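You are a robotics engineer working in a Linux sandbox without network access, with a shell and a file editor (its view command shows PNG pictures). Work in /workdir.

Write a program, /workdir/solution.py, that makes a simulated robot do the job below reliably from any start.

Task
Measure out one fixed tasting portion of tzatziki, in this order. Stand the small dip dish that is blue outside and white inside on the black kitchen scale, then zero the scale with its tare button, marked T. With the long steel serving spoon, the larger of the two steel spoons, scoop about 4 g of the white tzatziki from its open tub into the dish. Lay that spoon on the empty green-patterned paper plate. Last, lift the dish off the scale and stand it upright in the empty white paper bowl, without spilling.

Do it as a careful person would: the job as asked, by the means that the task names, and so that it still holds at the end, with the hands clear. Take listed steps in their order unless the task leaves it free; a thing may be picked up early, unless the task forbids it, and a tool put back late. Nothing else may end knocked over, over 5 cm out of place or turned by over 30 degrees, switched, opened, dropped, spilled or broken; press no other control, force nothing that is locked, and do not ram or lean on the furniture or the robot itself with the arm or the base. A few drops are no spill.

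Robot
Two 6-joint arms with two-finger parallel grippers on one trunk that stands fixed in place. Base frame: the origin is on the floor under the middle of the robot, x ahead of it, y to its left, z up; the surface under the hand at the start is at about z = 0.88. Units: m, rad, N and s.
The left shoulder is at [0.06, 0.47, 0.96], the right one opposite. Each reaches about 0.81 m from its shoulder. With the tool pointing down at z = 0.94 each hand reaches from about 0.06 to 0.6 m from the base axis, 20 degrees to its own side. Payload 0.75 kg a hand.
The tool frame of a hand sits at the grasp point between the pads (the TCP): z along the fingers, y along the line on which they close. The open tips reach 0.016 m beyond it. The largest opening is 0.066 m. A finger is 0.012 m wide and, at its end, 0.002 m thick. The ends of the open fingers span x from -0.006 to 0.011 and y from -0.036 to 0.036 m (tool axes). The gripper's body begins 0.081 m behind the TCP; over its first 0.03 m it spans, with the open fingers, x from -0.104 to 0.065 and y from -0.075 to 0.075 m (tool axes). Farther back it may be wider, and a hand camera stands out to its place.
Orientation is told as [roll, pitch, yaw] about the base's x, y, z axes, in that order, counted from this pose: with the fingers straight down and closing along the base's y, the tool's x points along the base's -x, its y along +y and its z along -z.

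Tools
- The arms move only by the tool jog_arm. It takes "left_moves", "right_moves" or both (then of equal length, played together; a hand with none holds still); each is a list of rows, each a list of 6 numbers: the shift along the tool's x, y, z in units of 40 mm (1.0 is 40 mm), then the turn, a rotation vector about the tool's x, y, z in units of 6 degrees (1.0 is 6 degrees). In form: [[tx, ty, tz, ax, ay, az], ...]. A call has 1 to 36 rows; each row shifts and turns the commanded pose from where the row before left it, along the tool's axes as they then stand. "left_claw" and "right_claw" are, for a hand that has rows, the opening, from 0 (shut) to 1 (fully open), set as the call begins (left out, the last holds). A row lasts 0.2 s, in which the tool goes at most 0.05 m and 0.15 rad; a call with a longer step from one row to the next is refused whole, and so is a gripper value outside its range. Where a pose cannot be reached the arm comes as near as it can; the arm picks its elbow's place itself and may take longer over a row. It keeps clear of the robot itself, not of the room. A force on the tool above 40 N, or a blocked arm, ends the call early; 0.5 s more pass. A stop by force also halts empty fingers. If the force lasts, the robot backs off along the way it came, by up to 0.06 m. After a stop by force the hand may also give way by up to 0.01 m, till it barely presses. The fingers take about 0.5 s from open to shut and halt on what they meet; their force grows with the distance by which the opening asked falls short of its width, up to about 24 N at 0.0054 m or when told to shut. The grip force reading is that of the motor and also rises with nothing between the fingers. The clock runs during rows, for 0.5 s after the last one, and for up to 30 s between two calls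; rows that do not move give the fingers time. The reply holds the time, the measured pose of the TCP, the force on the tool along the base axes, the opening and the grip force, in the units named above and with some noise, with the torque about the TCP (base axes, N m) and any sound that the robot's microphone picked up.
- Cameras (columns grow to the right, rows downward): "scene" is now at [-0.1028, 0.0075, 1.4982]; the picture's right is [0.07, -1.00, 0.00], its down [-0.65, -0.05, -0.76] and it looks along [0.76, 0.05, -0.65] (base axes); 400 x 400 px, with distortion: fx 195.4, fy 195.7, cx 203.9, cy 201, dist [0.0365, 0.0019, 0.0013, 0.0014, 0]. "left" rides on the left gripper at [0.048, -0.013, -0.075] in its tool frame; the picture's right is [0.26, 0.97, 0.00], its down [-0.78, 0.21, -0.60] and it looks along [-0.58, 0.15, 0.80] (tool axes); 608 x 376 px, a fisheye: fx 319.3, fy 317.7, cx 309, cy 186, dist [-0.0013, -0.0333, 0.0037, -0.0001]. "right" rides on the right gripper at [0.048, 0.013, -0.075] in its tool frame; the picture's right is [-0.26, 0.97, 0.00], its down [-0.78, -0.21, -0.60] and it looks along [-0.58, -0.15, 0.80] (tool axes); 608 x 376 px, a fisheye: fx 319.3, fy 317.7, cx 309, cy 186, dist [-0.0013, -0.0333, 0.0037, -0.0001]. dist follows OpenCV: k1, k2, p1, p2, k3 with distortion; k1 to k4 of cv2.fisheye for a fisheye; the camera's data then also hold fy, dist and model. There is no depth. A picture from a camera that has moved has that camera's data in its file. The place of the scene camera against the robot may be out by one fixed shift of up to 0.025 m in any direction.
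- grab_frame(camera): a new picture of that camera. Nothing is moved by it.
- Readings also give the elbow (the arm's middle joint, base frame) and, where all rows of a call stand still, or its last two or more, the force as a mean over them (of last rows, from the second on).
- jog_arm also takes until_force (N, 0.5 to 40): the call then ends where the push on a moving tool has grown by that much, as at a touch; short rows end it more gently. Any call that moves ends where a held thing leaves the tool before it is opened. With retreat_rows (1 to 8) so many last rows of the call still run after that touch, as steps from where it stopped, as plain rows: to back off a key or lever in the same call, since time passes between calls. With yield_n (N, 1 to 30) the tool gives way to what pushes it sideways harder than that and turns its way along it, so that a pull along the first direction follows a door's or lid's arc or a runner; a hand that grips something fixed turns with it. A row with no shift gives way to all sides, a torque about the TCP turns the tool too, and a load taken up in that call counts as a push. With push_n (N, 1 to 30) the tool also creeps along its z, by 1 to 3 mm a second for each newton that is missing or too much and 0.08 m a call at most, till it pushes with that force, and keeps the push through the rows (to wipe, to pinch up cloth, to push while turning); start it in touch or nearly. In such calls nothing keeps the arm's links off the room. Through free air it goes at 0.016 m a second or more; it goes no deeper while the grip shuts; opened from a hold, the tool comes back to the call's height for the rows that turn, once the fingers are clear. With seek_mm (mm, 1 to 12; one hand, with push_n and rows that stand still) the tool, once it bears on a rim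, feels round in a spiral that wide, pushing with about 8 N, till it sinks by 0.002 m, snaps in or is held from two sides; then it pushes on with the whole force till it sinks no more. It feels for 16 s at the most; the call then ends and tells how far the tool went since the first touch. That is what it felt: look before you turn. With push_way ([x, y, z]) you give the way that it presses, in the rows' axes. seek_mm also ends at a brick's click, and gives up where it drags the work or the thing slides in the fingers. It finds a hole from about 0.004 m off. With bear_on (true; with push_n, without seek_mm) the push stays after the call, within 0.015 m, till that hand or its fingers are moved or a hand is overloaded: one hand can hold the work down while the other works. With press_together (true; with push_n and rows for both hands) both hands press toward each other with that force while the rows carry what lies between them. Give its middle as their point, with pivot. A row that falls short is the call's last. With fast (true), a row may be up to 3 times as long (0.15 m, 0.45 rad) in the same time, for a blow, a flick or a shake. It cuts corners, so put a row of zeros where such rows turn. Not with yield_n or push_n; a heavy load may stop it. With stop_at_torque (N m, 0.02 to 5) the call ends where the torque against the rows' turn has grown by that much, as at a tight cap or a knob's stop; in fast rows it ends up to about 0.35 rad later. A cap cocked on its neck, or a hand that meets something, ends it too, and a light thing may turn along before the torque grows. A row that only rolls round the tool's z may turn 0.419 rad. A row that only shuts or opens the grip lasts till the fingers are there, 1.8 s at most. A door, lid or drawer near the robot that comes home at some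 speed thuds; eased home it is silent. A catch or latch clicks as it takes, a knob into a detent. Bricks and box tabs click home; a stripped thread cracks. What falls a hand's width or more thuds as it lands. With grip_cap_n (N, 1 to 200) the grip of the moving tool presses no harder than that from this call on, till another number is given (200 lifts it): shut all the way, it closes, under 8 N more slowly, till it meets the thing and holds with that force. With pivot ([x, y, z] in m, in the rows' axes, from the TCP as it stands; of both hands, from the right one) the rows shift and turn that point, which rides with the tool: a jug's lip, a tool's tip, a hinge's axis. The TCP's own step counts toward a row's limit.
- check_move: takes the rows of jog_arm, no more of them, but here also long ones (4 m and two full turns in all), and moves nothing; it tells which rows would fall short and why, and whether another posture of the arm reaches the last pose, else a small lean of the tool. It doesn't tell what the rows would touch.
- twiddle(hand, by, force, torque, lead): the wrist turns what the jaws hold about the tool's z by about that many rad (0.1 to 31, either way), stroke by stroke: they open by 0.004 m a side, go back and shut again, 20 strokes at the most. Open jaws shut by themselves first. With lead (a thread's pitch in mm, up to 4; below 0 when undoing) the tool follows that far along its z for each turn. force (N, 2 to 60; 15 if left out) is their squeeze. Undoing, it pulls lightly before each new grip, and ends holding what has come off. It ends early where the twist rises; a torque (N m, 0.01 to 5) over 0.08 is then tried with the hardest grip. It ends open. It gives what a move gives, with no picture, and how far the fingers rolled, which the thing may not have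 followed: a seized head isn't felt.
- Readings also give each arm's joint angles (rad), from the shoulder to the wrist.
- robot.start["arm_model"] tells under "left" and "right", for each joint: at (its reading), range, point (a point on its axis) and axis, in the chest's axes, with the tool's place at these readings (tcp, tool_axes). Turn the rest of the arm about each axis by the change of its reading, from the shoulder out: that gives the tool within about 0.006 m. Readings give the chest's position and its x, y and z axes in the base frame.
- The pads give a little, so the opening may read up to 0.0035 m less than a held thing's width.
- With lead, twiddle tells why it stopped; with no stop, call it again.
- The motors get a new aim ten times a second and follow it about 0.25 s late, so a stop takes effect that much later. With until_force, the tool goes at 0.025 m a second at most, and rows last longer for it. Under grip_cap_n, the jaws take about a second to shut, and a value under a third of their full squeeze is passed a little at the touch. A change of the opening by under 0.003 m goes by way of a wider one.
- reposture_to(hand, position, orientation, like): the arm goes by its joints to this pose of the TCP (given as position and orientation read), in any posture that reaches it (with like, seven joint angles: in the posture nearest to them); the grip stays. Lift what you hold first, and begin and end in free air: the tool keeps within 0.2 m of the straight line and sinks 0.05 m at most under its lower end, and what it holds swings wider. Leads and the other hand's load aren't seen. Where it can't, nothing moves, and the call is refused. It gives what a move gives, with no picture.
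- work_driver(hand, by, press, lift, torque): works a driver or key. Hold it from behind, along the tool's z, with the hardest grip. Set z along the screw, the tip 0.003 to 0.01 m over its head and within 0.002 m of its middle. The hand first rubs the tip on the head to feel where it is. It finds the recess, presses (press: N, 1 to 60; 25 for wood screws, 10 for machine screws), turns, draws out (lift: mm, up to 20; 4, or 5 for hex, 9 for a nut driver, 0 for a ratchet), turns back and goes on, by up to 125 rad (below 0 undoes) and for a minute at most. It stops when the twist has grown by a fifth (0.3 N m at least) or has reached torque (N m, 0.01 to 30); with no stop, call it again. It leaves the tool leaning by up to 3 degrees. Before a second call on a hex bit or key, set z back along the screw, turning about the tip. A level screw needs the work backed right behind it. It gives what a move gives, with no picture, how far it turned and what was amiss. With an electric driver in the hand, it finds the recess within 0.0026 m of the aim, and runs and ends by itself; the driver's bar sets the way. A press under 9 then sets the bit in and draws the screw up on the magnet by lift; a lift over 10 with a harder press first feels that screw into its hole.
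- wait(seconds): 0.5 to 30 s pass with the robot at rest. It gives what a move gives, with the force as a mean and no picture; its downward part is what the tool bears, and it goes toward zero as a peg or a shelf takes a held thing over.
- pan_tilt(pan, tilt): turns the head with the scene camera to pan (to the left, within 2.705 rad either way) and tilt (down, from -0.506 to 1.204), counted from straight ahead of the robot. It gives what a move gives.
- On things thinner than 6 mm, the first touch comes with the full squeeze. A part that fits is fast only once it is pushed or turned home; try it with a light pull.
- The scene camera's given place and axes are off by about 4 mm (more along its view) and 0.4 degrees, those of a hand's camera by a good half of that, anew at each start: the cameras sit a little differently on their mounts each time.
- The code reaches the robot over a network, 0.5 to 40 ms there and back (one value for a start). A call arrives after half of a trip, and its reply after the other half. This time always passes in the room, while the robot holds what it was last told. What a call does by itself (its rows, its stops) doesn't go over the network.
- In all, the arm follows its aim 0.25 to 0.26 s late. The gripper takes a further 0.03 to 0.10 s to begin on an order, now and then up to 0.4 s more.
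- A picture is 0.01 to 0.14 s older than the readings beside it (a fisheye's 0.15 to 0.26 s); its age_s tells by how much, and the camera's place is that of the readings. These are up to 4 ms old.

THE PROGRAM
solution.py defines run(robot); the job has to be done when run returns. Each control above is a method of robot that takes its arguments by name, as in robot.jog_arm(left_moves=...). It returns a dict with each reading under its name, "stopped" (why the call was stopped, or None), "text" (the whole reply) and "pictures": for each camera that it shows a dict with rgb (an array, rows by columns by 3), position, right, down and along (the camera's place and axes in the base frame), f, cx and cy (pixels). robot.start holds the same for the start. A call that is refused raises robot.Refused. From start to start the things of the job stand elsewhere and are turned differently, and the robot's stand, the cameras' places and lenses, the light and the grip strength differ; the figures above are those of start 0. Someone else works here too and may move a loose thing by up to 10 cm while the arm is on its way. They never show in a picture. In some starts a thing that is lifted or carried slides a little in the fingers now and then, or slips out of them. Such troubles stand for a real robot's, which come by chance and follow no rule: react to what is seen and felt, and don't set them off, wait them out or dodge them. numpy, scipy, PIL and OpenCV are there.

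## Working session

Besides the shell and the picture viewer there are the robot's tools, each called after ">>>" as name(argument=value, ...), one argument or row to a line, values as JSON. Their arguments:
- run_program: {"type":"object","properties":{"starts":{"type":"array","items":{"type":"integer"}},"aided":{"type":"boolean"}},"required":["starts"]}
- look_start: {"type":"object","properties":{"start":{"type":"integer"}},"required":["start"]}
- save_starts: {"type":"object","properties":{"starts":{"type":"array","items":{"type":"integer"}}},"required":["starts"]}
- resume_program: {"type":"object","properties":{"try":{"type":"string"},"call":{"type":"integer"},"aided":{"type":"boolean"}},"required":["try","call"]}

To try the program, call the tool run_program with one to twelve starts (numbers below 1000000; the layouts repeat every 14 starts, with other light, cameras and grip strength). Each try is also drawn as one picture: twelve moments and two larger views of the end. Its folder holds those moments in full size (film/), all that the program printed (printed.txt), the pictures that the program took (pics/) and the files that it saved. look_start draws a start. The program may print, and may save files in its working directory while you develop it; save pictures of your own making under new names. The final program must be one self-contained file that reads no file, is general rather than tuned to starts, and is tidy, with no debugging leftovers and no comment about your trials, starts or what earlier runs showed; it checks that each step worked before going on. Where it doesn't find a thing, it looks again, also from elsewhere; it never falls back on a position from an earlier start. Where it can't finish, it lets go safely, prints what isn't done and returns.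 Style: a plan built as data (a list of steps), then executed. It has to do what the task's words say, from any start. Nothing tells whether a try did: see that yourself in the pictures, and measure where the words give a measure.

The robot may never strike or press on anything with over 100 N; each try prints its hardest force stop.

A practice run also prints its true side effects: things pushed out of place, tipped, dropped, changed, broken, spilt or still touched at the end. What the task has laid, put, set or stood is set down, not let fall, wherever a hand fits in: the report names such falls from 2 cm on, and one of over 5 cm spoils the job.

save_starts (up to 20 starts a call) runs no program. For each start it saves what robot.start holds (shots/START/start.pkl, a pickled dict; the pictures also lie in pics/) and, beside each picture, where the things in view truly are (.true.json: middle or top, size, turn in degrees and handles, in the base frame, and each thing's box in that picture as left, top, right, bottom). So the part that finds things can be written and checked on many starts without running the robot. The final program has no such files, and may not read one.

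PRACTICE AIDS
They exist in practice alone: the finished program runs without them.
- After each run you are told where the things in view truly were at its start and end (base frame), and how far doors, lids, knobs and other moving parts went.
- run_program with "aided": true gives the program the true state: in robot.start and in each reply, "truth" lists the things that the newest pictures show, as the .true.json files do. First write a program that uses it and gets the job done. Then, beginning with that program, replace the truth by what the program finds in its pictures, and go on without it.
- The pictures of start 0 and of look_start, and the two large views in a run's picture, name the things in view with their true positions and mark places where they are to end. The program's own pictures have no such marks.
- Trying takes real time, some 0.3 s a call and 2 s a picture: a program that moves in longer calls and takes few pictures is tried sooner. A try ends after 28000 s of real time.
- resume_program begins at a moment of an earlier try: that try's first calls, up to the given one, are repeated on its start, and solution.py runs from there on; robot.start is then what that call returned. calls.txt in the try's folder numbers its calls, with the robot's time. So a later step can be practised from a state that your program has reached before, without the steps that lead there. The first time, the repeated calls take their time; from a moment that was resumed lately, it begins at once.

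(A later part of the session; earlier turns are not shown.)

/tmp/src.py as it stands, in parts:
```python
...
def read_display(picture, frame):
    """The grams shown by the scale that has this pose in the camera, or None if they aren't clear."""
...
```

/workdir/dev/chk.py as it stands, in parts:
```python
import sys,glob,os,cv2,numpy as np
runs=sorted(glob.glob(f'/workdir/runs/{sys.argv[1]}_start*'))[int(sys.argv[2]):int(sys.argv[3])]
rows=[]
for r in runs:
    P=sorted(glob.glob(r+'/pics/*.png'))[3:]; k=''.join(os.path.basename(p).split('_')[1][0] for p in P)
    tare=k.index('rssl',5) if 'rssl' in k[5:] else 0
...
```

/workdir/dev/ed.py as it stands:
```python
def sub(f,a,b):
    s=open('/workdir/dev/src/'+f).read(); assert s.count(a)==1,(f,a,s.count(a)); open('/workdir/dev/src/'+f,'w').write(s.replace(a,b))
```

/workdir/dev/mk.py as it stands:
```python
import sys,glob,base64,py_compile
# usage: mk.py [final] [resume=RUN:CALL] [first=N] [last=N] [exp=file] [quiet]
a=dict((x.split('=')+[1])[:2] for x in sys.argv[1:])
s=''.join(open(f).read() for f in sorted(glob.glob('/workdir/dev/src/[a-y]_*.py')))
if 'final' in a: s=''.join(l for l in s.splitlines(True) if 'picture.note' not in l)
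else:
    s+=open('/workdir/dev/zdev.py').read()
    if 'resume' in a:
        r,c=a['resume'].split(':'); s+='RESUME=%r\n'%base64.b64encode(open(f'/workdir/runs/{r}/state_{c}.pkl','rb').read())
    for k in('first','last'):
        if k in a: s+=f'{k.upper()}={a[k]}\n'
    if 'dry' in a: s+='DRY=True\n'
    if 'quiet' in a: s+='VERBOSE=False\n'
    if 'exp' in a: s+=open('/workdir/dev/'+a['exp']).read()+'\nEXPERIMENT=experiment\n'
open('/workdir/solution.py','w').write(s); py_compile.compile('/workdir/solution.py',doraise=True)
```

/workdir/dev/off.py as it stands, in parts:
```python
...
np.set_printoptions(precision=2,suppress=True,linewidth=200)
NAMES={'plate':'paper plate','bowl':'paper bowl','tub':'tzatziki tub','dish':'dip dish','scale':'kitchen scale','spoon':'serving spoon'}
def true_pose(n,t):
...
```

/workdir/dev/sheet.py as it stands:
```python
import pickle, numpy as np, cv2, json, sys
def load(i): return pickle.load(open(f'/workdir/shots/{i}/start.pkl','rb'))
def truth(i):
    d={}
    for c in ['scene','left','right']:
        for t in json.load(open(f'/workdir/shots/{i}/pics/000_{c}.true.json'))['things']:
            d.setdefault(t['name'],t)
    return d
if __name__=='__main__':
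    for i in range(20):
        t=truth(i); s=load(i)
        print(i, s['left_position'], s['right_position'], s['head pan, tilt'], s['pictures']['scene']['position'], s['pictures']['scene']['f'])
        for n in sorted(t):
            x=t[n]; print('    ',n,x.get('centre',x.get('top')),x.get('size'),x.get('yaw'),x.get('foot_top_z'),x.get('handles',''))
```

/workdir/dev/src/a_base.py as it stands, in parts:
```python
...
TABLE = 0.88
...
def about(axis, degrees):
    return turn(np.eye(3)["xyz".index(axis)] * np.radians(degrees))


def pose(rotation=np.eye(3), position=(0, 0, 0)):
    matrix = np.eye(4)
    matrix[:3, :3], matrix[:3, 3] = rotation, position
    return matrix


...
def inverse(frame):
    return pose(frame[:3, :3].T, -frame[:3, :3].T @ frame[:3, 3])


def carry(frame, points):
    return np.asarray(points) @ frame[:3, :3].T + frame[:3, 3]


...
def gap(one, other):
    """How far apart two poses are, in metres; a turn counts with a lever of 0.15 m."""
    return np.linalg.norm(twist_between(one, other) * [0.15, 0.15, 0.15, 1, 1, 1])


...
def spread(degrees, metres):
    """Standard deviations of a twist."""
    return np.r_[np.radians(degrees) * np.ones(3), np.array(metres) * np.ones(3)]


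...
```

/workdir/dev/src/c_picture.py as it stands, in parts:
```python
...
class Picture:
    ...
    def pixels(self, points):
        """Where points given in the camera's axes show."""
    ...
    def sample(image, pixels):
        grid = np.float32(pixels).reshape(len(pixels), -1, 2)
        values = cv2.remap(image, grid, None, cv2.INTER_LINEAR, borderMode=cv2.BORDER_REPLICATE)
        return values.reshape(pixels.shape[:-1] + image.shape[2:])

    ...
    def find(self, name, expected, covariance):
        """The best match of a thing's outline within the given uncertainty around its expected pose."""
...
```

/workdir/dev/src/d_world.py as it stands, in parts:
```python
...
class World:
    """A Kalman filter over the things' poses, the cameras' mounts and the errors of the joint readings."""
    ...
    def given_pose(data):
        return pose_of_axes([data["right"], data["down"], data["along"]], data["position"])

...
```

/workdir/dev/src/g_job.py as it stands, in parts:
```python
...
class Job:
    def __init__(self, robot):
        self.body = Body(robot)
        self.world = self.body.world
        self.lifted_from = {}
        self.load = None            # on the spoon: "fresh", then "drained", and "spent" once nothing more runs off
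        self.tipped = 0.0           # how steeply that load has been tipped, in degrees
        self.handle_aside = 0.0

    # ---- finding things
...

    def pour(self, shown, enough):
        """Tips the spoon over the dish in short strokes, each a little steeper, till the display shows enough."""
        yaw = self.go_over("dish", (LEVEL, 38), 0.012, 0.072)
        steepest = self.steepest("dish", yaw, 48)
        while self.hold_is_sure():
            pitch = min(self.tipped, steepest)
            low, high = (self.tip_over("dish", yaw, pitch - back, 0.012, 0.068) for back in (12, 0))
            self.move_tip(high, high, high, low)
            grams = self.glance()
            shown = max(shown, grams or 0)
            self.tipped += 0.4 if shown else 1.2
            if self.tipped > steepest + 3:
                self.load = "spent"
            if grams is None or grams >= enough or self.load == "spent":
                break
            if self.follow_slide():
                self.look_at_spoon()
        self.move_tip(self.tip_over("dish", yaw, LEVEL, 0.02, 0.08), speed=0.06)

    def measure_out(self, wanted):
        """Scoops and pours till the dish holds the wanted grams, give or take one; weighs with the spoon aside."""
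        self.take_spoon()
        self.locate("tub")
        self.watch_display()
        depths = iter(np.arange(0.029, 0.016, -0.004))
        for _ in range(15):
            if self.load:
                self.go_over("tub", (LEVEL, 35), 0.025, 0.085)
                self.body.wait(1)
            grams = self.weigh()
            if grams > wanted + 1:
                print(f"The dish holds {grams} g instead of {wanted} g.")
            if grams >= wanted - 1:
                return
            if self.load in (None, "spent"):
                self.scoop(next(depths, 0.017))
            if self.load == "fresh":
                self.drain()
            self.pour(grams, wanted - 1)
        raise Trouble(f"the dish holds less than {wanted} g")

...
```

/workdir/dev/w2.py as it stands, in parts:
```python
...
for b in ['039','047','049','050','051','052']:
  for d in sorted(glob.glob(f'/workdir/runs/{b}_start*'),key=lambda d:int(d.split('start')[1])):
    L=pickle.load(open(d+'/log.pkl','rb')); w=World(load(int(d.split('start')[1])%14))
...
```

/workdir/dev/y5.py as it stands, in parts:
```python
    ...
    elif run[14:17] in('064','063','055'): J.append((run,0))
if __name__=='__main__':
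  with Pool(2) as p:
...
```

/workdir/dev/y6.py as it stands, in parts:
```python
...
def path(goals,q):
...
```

View /workdir/view/a.png

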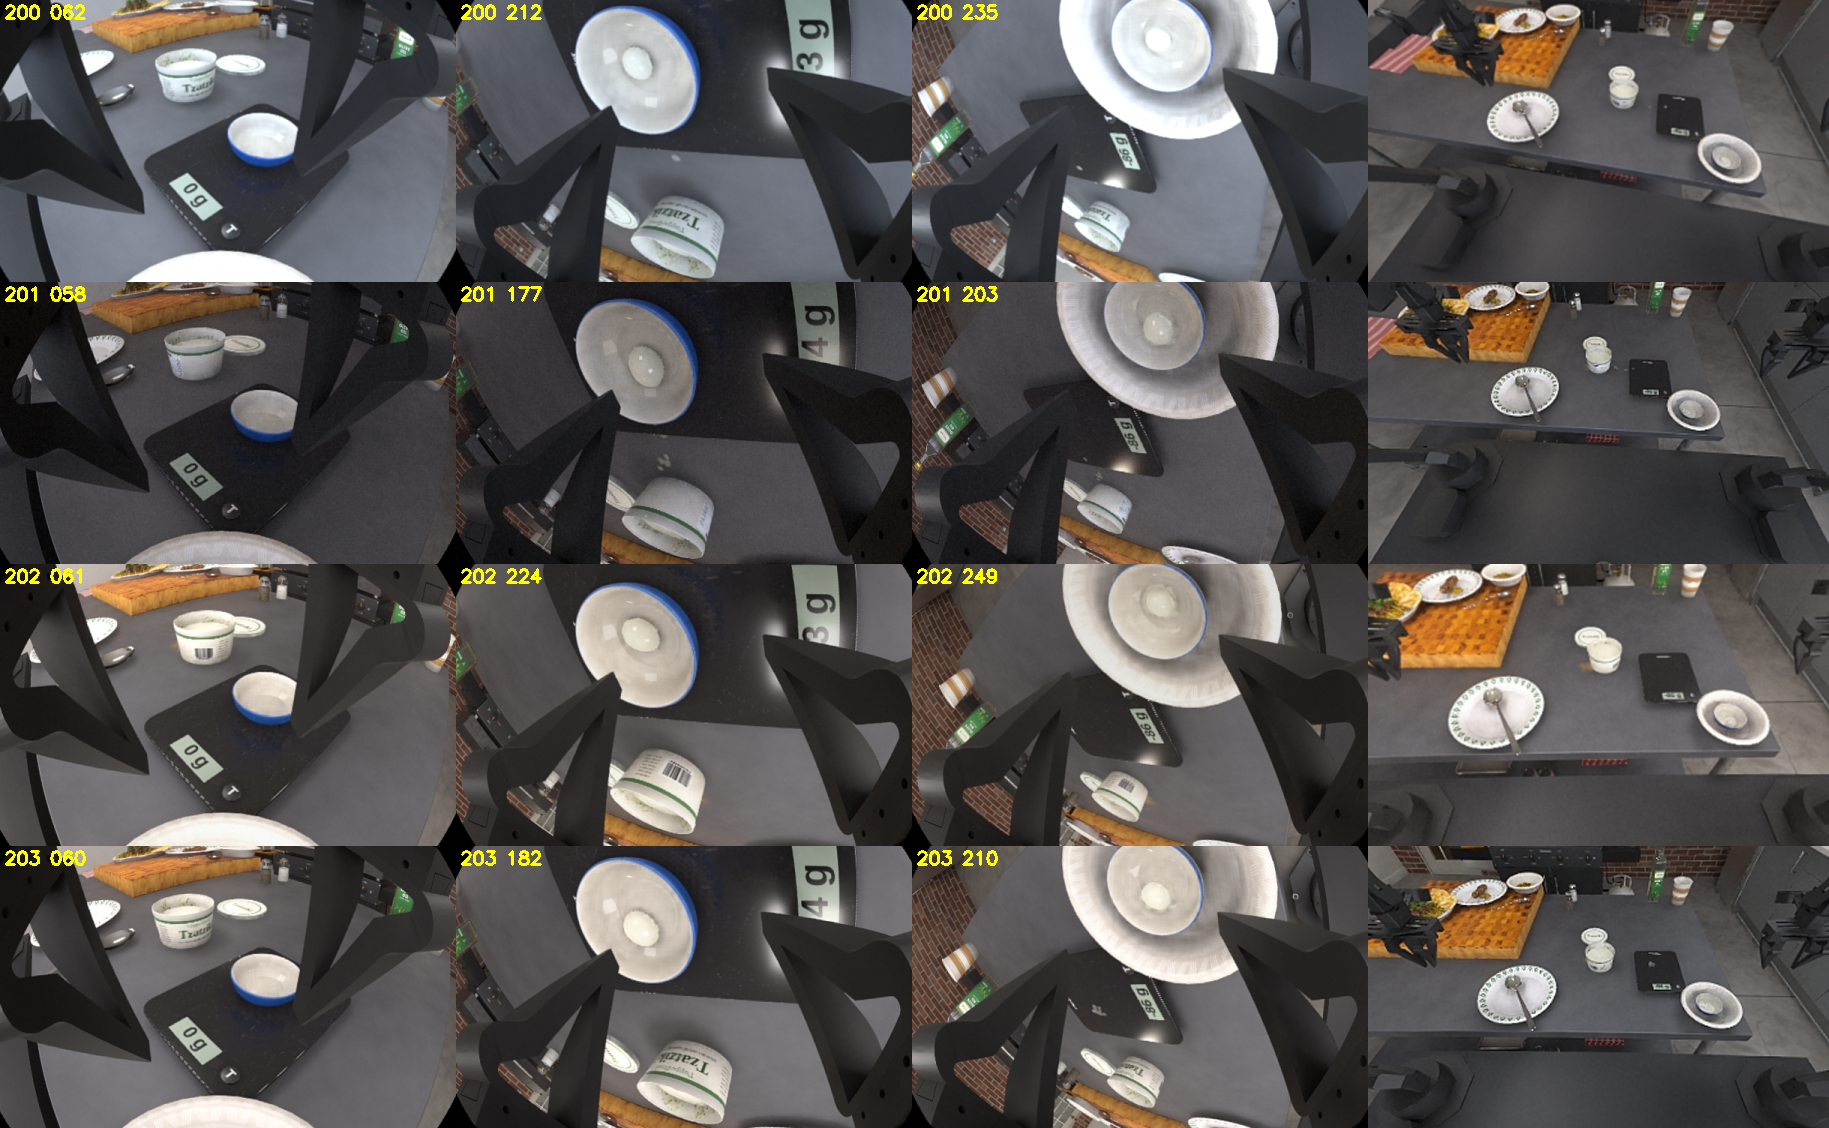

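View /workdir/view/b.png

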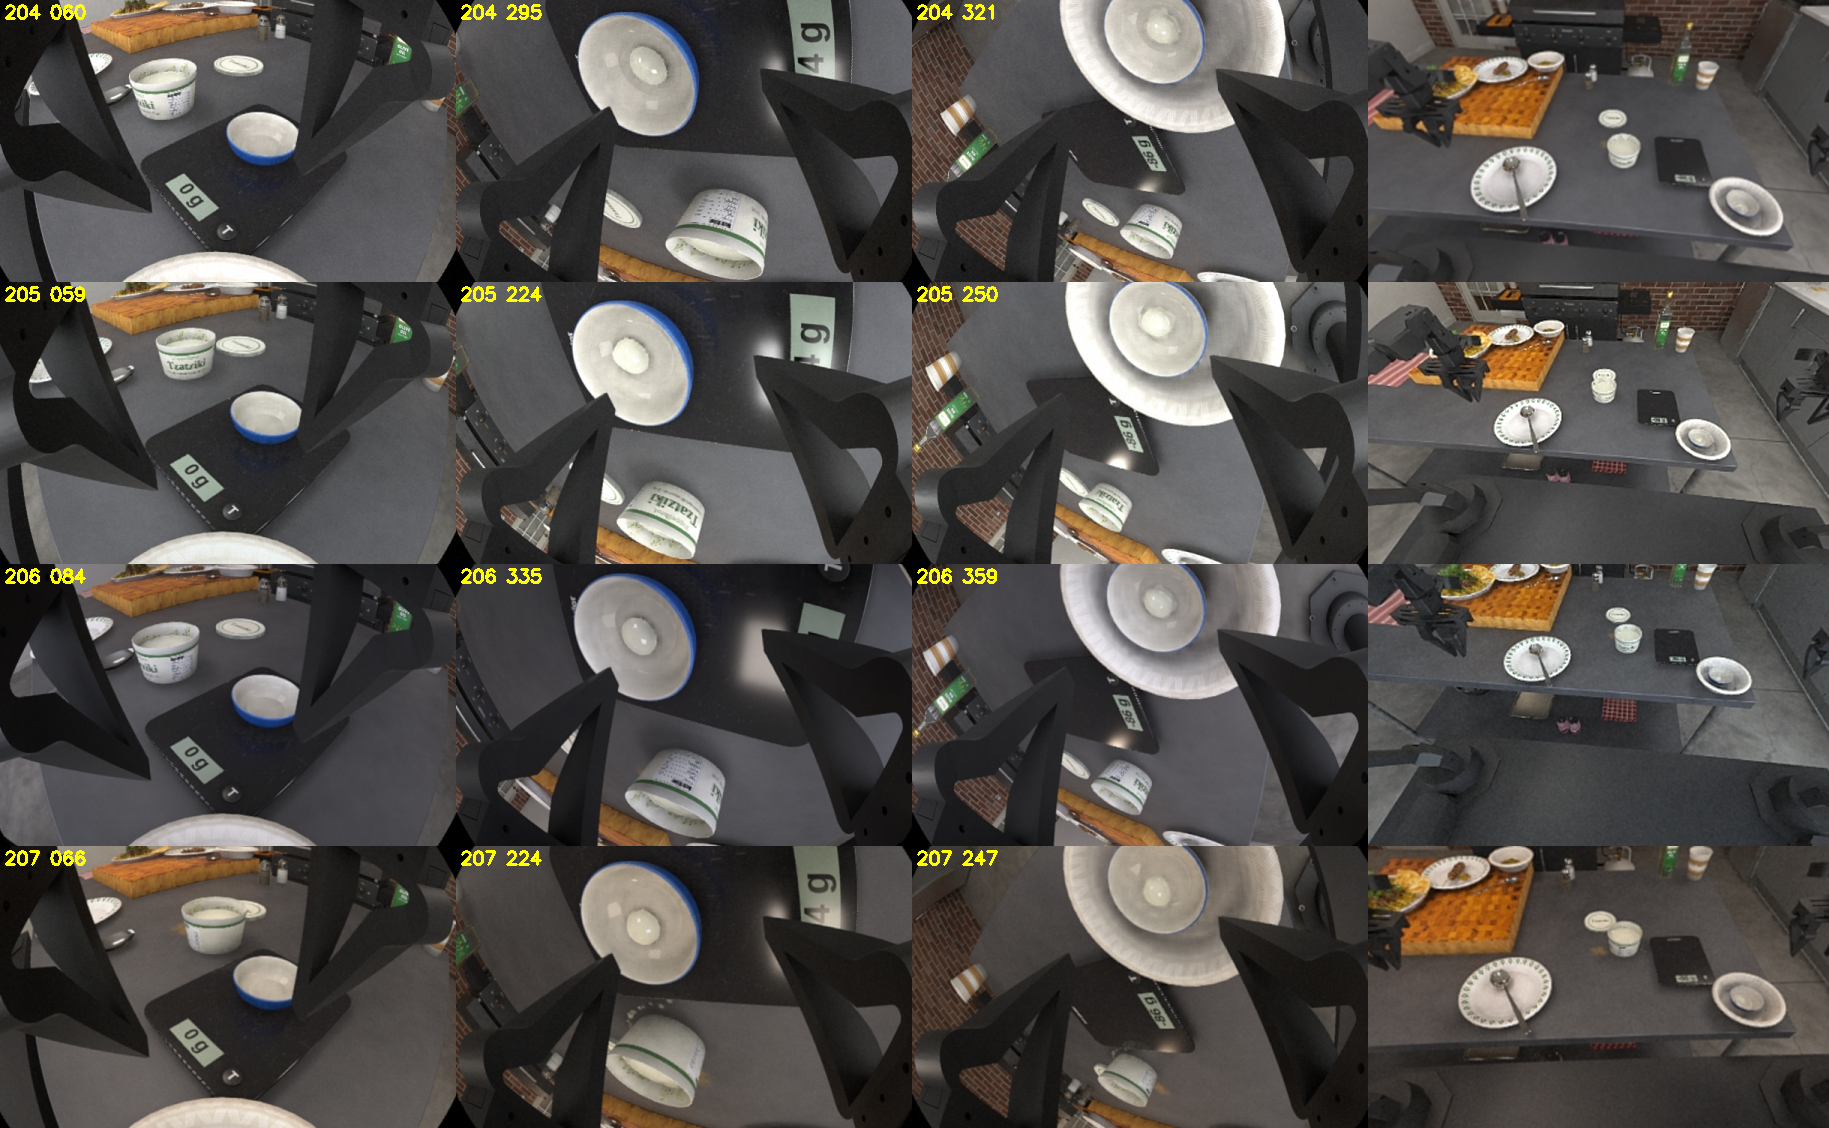

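View /workdir/view/c.png

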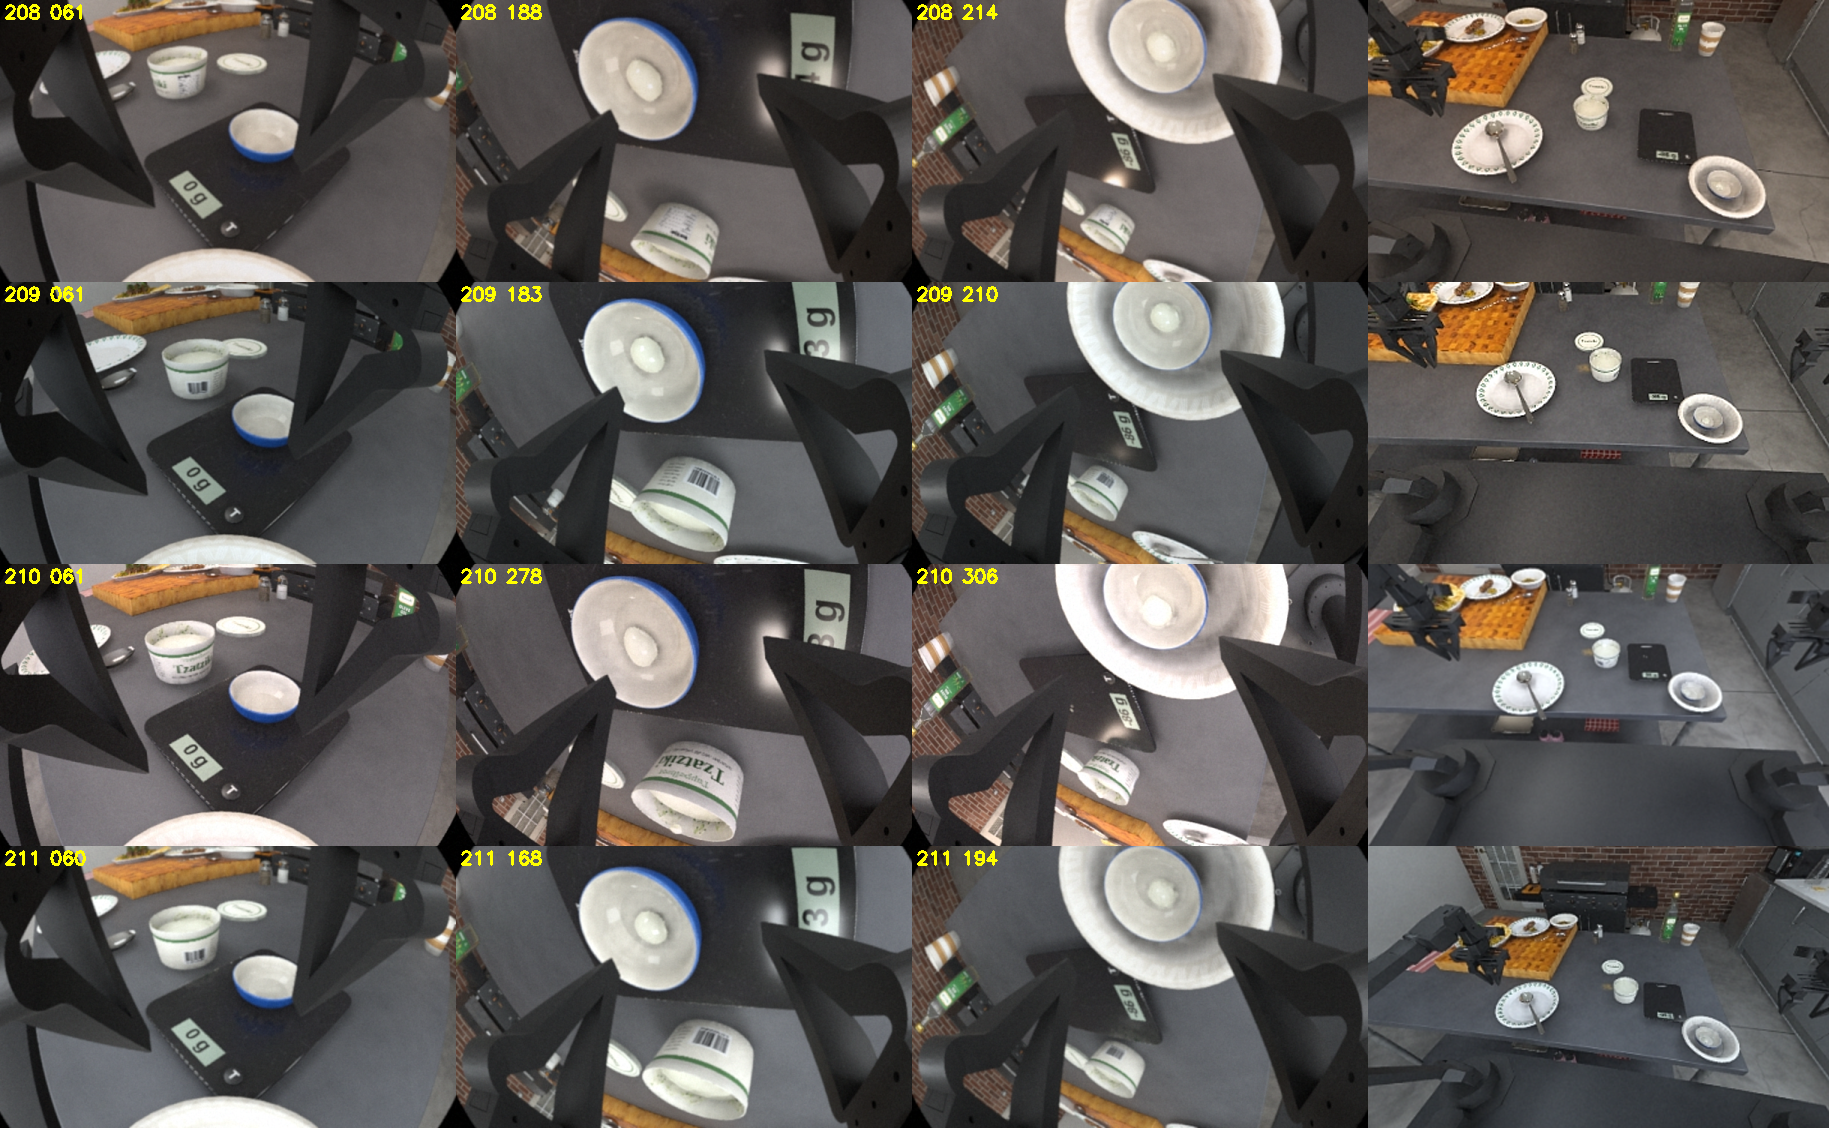

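```bash
cd /workdir/dev; cat > z1.py <<'EOF'
from off import *
import json,os
def pic(p):
    d=json.load(open(p[:-4]+'.json')); d['rgb']=cv2.imread(p)[:,:,::-1].copy(); return Picture(d)
def locate(P,name,world_pose,deg=3,mm=.012):
    cam=World.given_pose(P.data); f=inverse(cam)@world_pose
    lever=np.eye(6); lever[3:,:3]=np.cross(np.eye(3),f[:3,3]).T
    C=lever@np.diag(spread(deg,mm)**2)@lever.T
    s=P.find(name,f,C); return s
def scale_pose(start):
    t=truth(start%14)['kitchen scale']; return pose(about('z',t['yaw']+90),[*t['centre'][:2],TABLE])
def sequence(r):
    n=int(r.split('start')[1]); S=scale_pose(n); out=[]; fr=None; cam0=None
    for p in sorted(glob.glob(r+'/pics/*_right.png')):
        P=pic(p); cam=World.given_pose(P.data)
        rel=carry(inverse(S),cam[:3,3])
        if np.linalg.norm(rel-[-.16,-.13,.208])>.05: continue
        if cam0 is None or gap(cam,cam0)>.0005:
            s=locate(P,'scale',S)
            if s.support<.6: out.append('?'); continue
            fr,cam0=s.frame,cam
        g=read_display(P,fr); out.append('-' if g is None else str(g))
    return ' '.join(out)
if __name__=='__main__':
    for r in sorted(glob.glob(f'/workdir/runs/{sys.argv[1]}_start*')): print(os.path.basename(r),sequence(r),flush=True)
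EOF
python3 z1.py 072
```

```text
072_start200 0 0 0 0 0 0 0 0 0 0 3 3 3 3 3 3
072_start201 0 0 0 0 0 0 0 2 2 2 2 4 4 4 4 3
072_start202 0 0 0 0 0 0 0 0 0 0 0 2 2 2 0 3 3 3 3 3 3
072_start203 0 0 0 0 0 0 0 2 2 2 2 4 4 4 4 4
072_start204 0 0 0 0 0 0 0 0 0 0 0 0 0 0 0 0 0 0 2 2 3 4 4 4 4 4 4
072_start205 0 0 0 0 0 0 0 0 0 0 0 0 0 0 2 2 2 4 4 4 4 4 4 4
072_start206 86 0 0 0 0 0 0 0 0 0 0 0 0 0 0 0 0 0 0 0 0 0 0 2 2 2 3 3 3 3 3 3 3
072_start207 0 0 0 0 0 0 0 0 0 0 0 2 2 4 4 4 4 4 4 4
072_start208 0 0 0 0 0 0 0 0 0 0 0 2 2 2 4 4 4 4 4
072_start209 0 0 0 0 0 0 0 0 0 2 2 3 3 3 3 3
072_start210 0 0 0 0 0 0 0 0 0 0 0 0 0 0 0 0 0 0 0 0 0 0 0 2 2 3 3 3 3 3
072_start211 0 0 0 0 0 0 0 0 3 3 3 3 3
```

```bash
cd /workdir/dev; cat > z2.py <<'EOF'
from z1 import *
ims=[]
for r in [r for b in sys.argv[1].split(',') for r in sorted(glob.glob(f'/workdir/runs/{b}_start*'))]:
    n=int(r.split('start')[1]); S=scale_pose(n)
    Ps=sorted(glob.glob(r+'/pics/*.png'))[3:]; k=''.join(os.path.basename(p).split('_')[1][0] for p in Ps)
    if 'ssrr' not in k[len(k)//2:]: continue
    P=pic(Ps[k.rindex('ssrr')+3]); s=locate(P,'dish',S@pose(position=(.018,0,.018)),3,.008)
    if s.support<.7: print(r,'no dish'); continue
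    x,y=np.meshgrid(np.linspace(-.022,.022,220),np.linspace(.022,-.022,220))
    im=P.sample(np.float32(P.data['rgb']),P.pixels(carry(s.frame,np.dstack([x,y,0*x+.007]))))
    m=np.median(im,axis=(0,1)); im=np.clip((im/m-1)*350+128,0,255).astype(np.uint8)[:,:,::-1].copy()
    cv2.putText(im,str(n),(3,16),0,.55,(0,0,255),2); ims.append(im)
while len(ims)%6: ims.append(ims[0]*0)
cv2.imwrite('/workdir/view/a.png',np.vstack([np.hstack(ims[i:i+6]) for i in range(0,len(ims),6)]))
EOF
python3 z2.py 072,064
```

```text
(no output)
```

View /workdir/view/a.png

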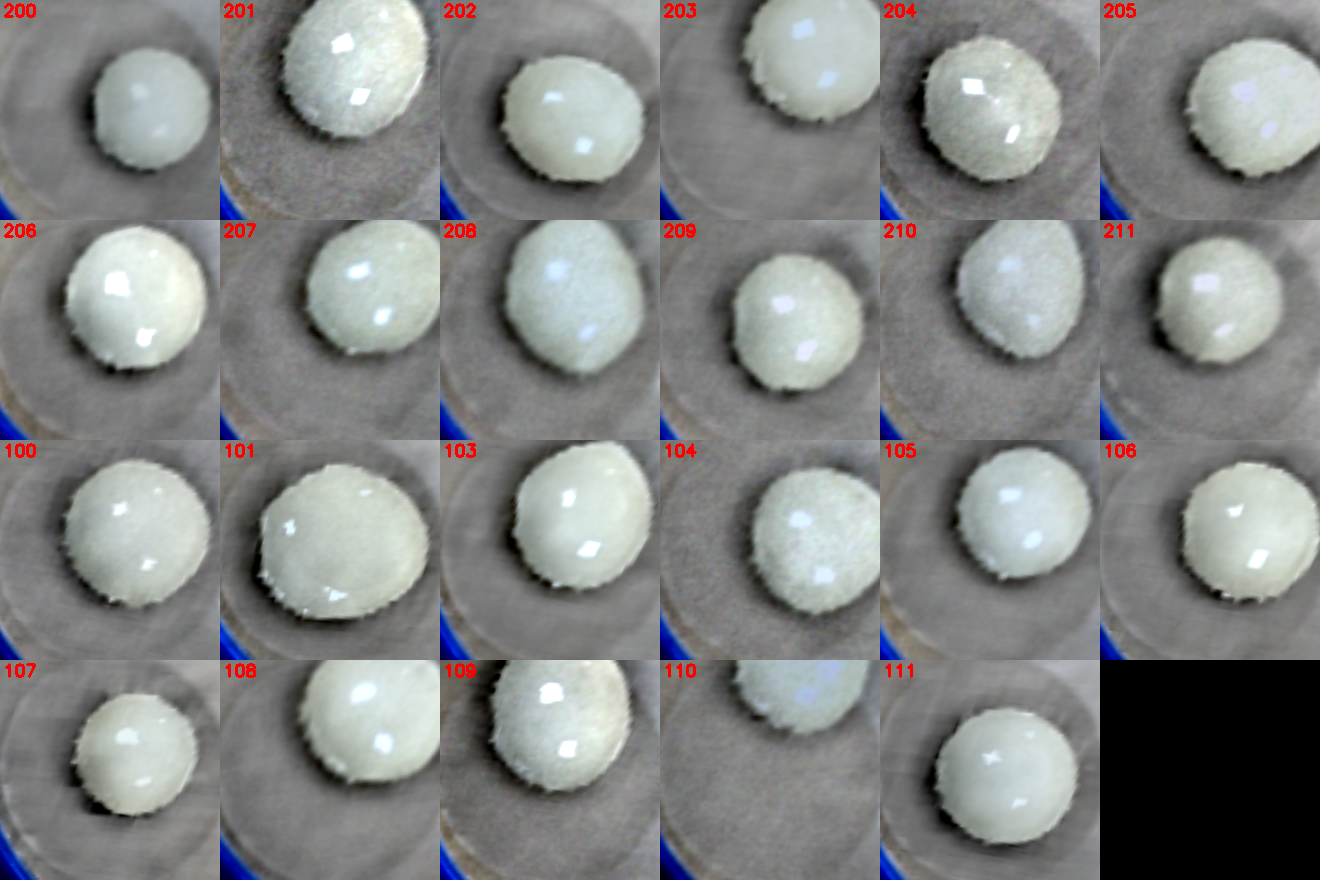

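```bash
cd /workdir/dev; cp ../solution.py final_072.py; cp -r src src_old5; cat > e1.py <<'EOF'
from ed import sub
G='g_job.py'
sub(G,'''        self.handle_aside = 0.0
''','''        self.readings = set()       # the grams that the display has shown since the tare
        self.handle_aside = 0.0
''')
sub(G,'''    def pour(self, shown, enough):
''','''    def is_enough(self, grams, wanted):
        """Notes a reading. The paste leaves the spoon in lumps of 1.5 g or more, so after two of them a display that
        is one gram short is nearer to the mark than a further lump would bring it."""
        self.readings.add(grams)
        return grams >= wanted or (grams == wanted - 1 and any(0 < earlier < grams for earlier in self.readings))

    def pour(self, shown, wanted):
''')
sub(G,'''            self.tipped += 0.4 if shown else 1.2
''','''            self.tipped += 0.15 + 0.27 * max(wanted - shown, 1)
''')
sub(G,'''grams is None or grams >= enough or''','''grams is None or self.is_enough(grams, wanted) or''')
sub(G,'''            if grams >= wanted - 1:
''','''            if self.is_enough(grams, wanted):
''')
sub(G,'''            self.pour(grams, wanted - 1)
''','''            self.pour(grams, wanted)
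''')
EOF
python3 e1.py; python3 mk.py final; sed -n '/def is_enough/,/def empty_spoon/p' ../solution.py
```

```text
    def is_enough(self, grams, wanted):
        """Notes a reading. The paste leaves the spoon in lumps of 1.5 g or more, so after two of them a display that
        is one gram short is nearer to the mark than a further lump would bring it."""
        self.readings.add(grams)
        return grams >= wanted or (grams == wanted - 1 and any(0 < earlier < grams for earlier in self.readings))

    def pour(self, shown, wanted):
        """Tips the spoon over the dish in short strokes, each a little steeper, till the display shows enough."""
        yaw = self.go_over("dish", (LEVEL, 38), 0.012, 0.072)
        steepest = self.steepest("dish", yaw, 48)
        while self.hold_is_sure():
            pitch = min(self.tipped, steepest)
            low, high = (self.tip_over("dish", yaw, pitch - back, 0.012, 0.068) for back in (12, 0))
            self.move_tip(high, high, high, low)
            grams = self.glance()
            shown = max(shown, grams or 0)
            self.tipped += 0.15 + 0.27 * max(wanted - shown, 1)
            if self.tipped > steepest + 3:
                self.load = "spent"
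            if grams is None or self.is_enough(grams, wanted) or self.load == "spent":
                break
            if self.follow_slide():
                self.look_at_spoon()
        self.move_tip(self.tip_over("dish", yaw, LEVEL, 0.02, 0.08), speed=0.06)

    def measure_out(self, wanted):
        """Scoops and pours till the dish holds the wanted grams, give or take one; weighs with the spoon aside."""
        self.take_spoon()
        self.locate("tub")
        self.watch_display()
        depths = iter(np.arange(0.029, 0.016, -0.004))
        for _ in range(15):
            if self.load:
                self.go_over("tub", (LEVEL, 35), 0.025, 0.085)
                self.body.wait(1)
            grams = self.weigh()
            if grams > wanted + 1:
                print(f"The dish holds {grams} g instead of {wanted} g.")
            if self.is_enough(grams, wanted):
                return
            if self.load in (None, "spent"):
                self.scoop(next(depths, 0.017))
            if self.load == "fresh":
                self.drain()
            self.pour(grams, wanted)
        raise Trouble(f"the dish holds less than {wanted} g")

    def empty_spoon(self):
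```

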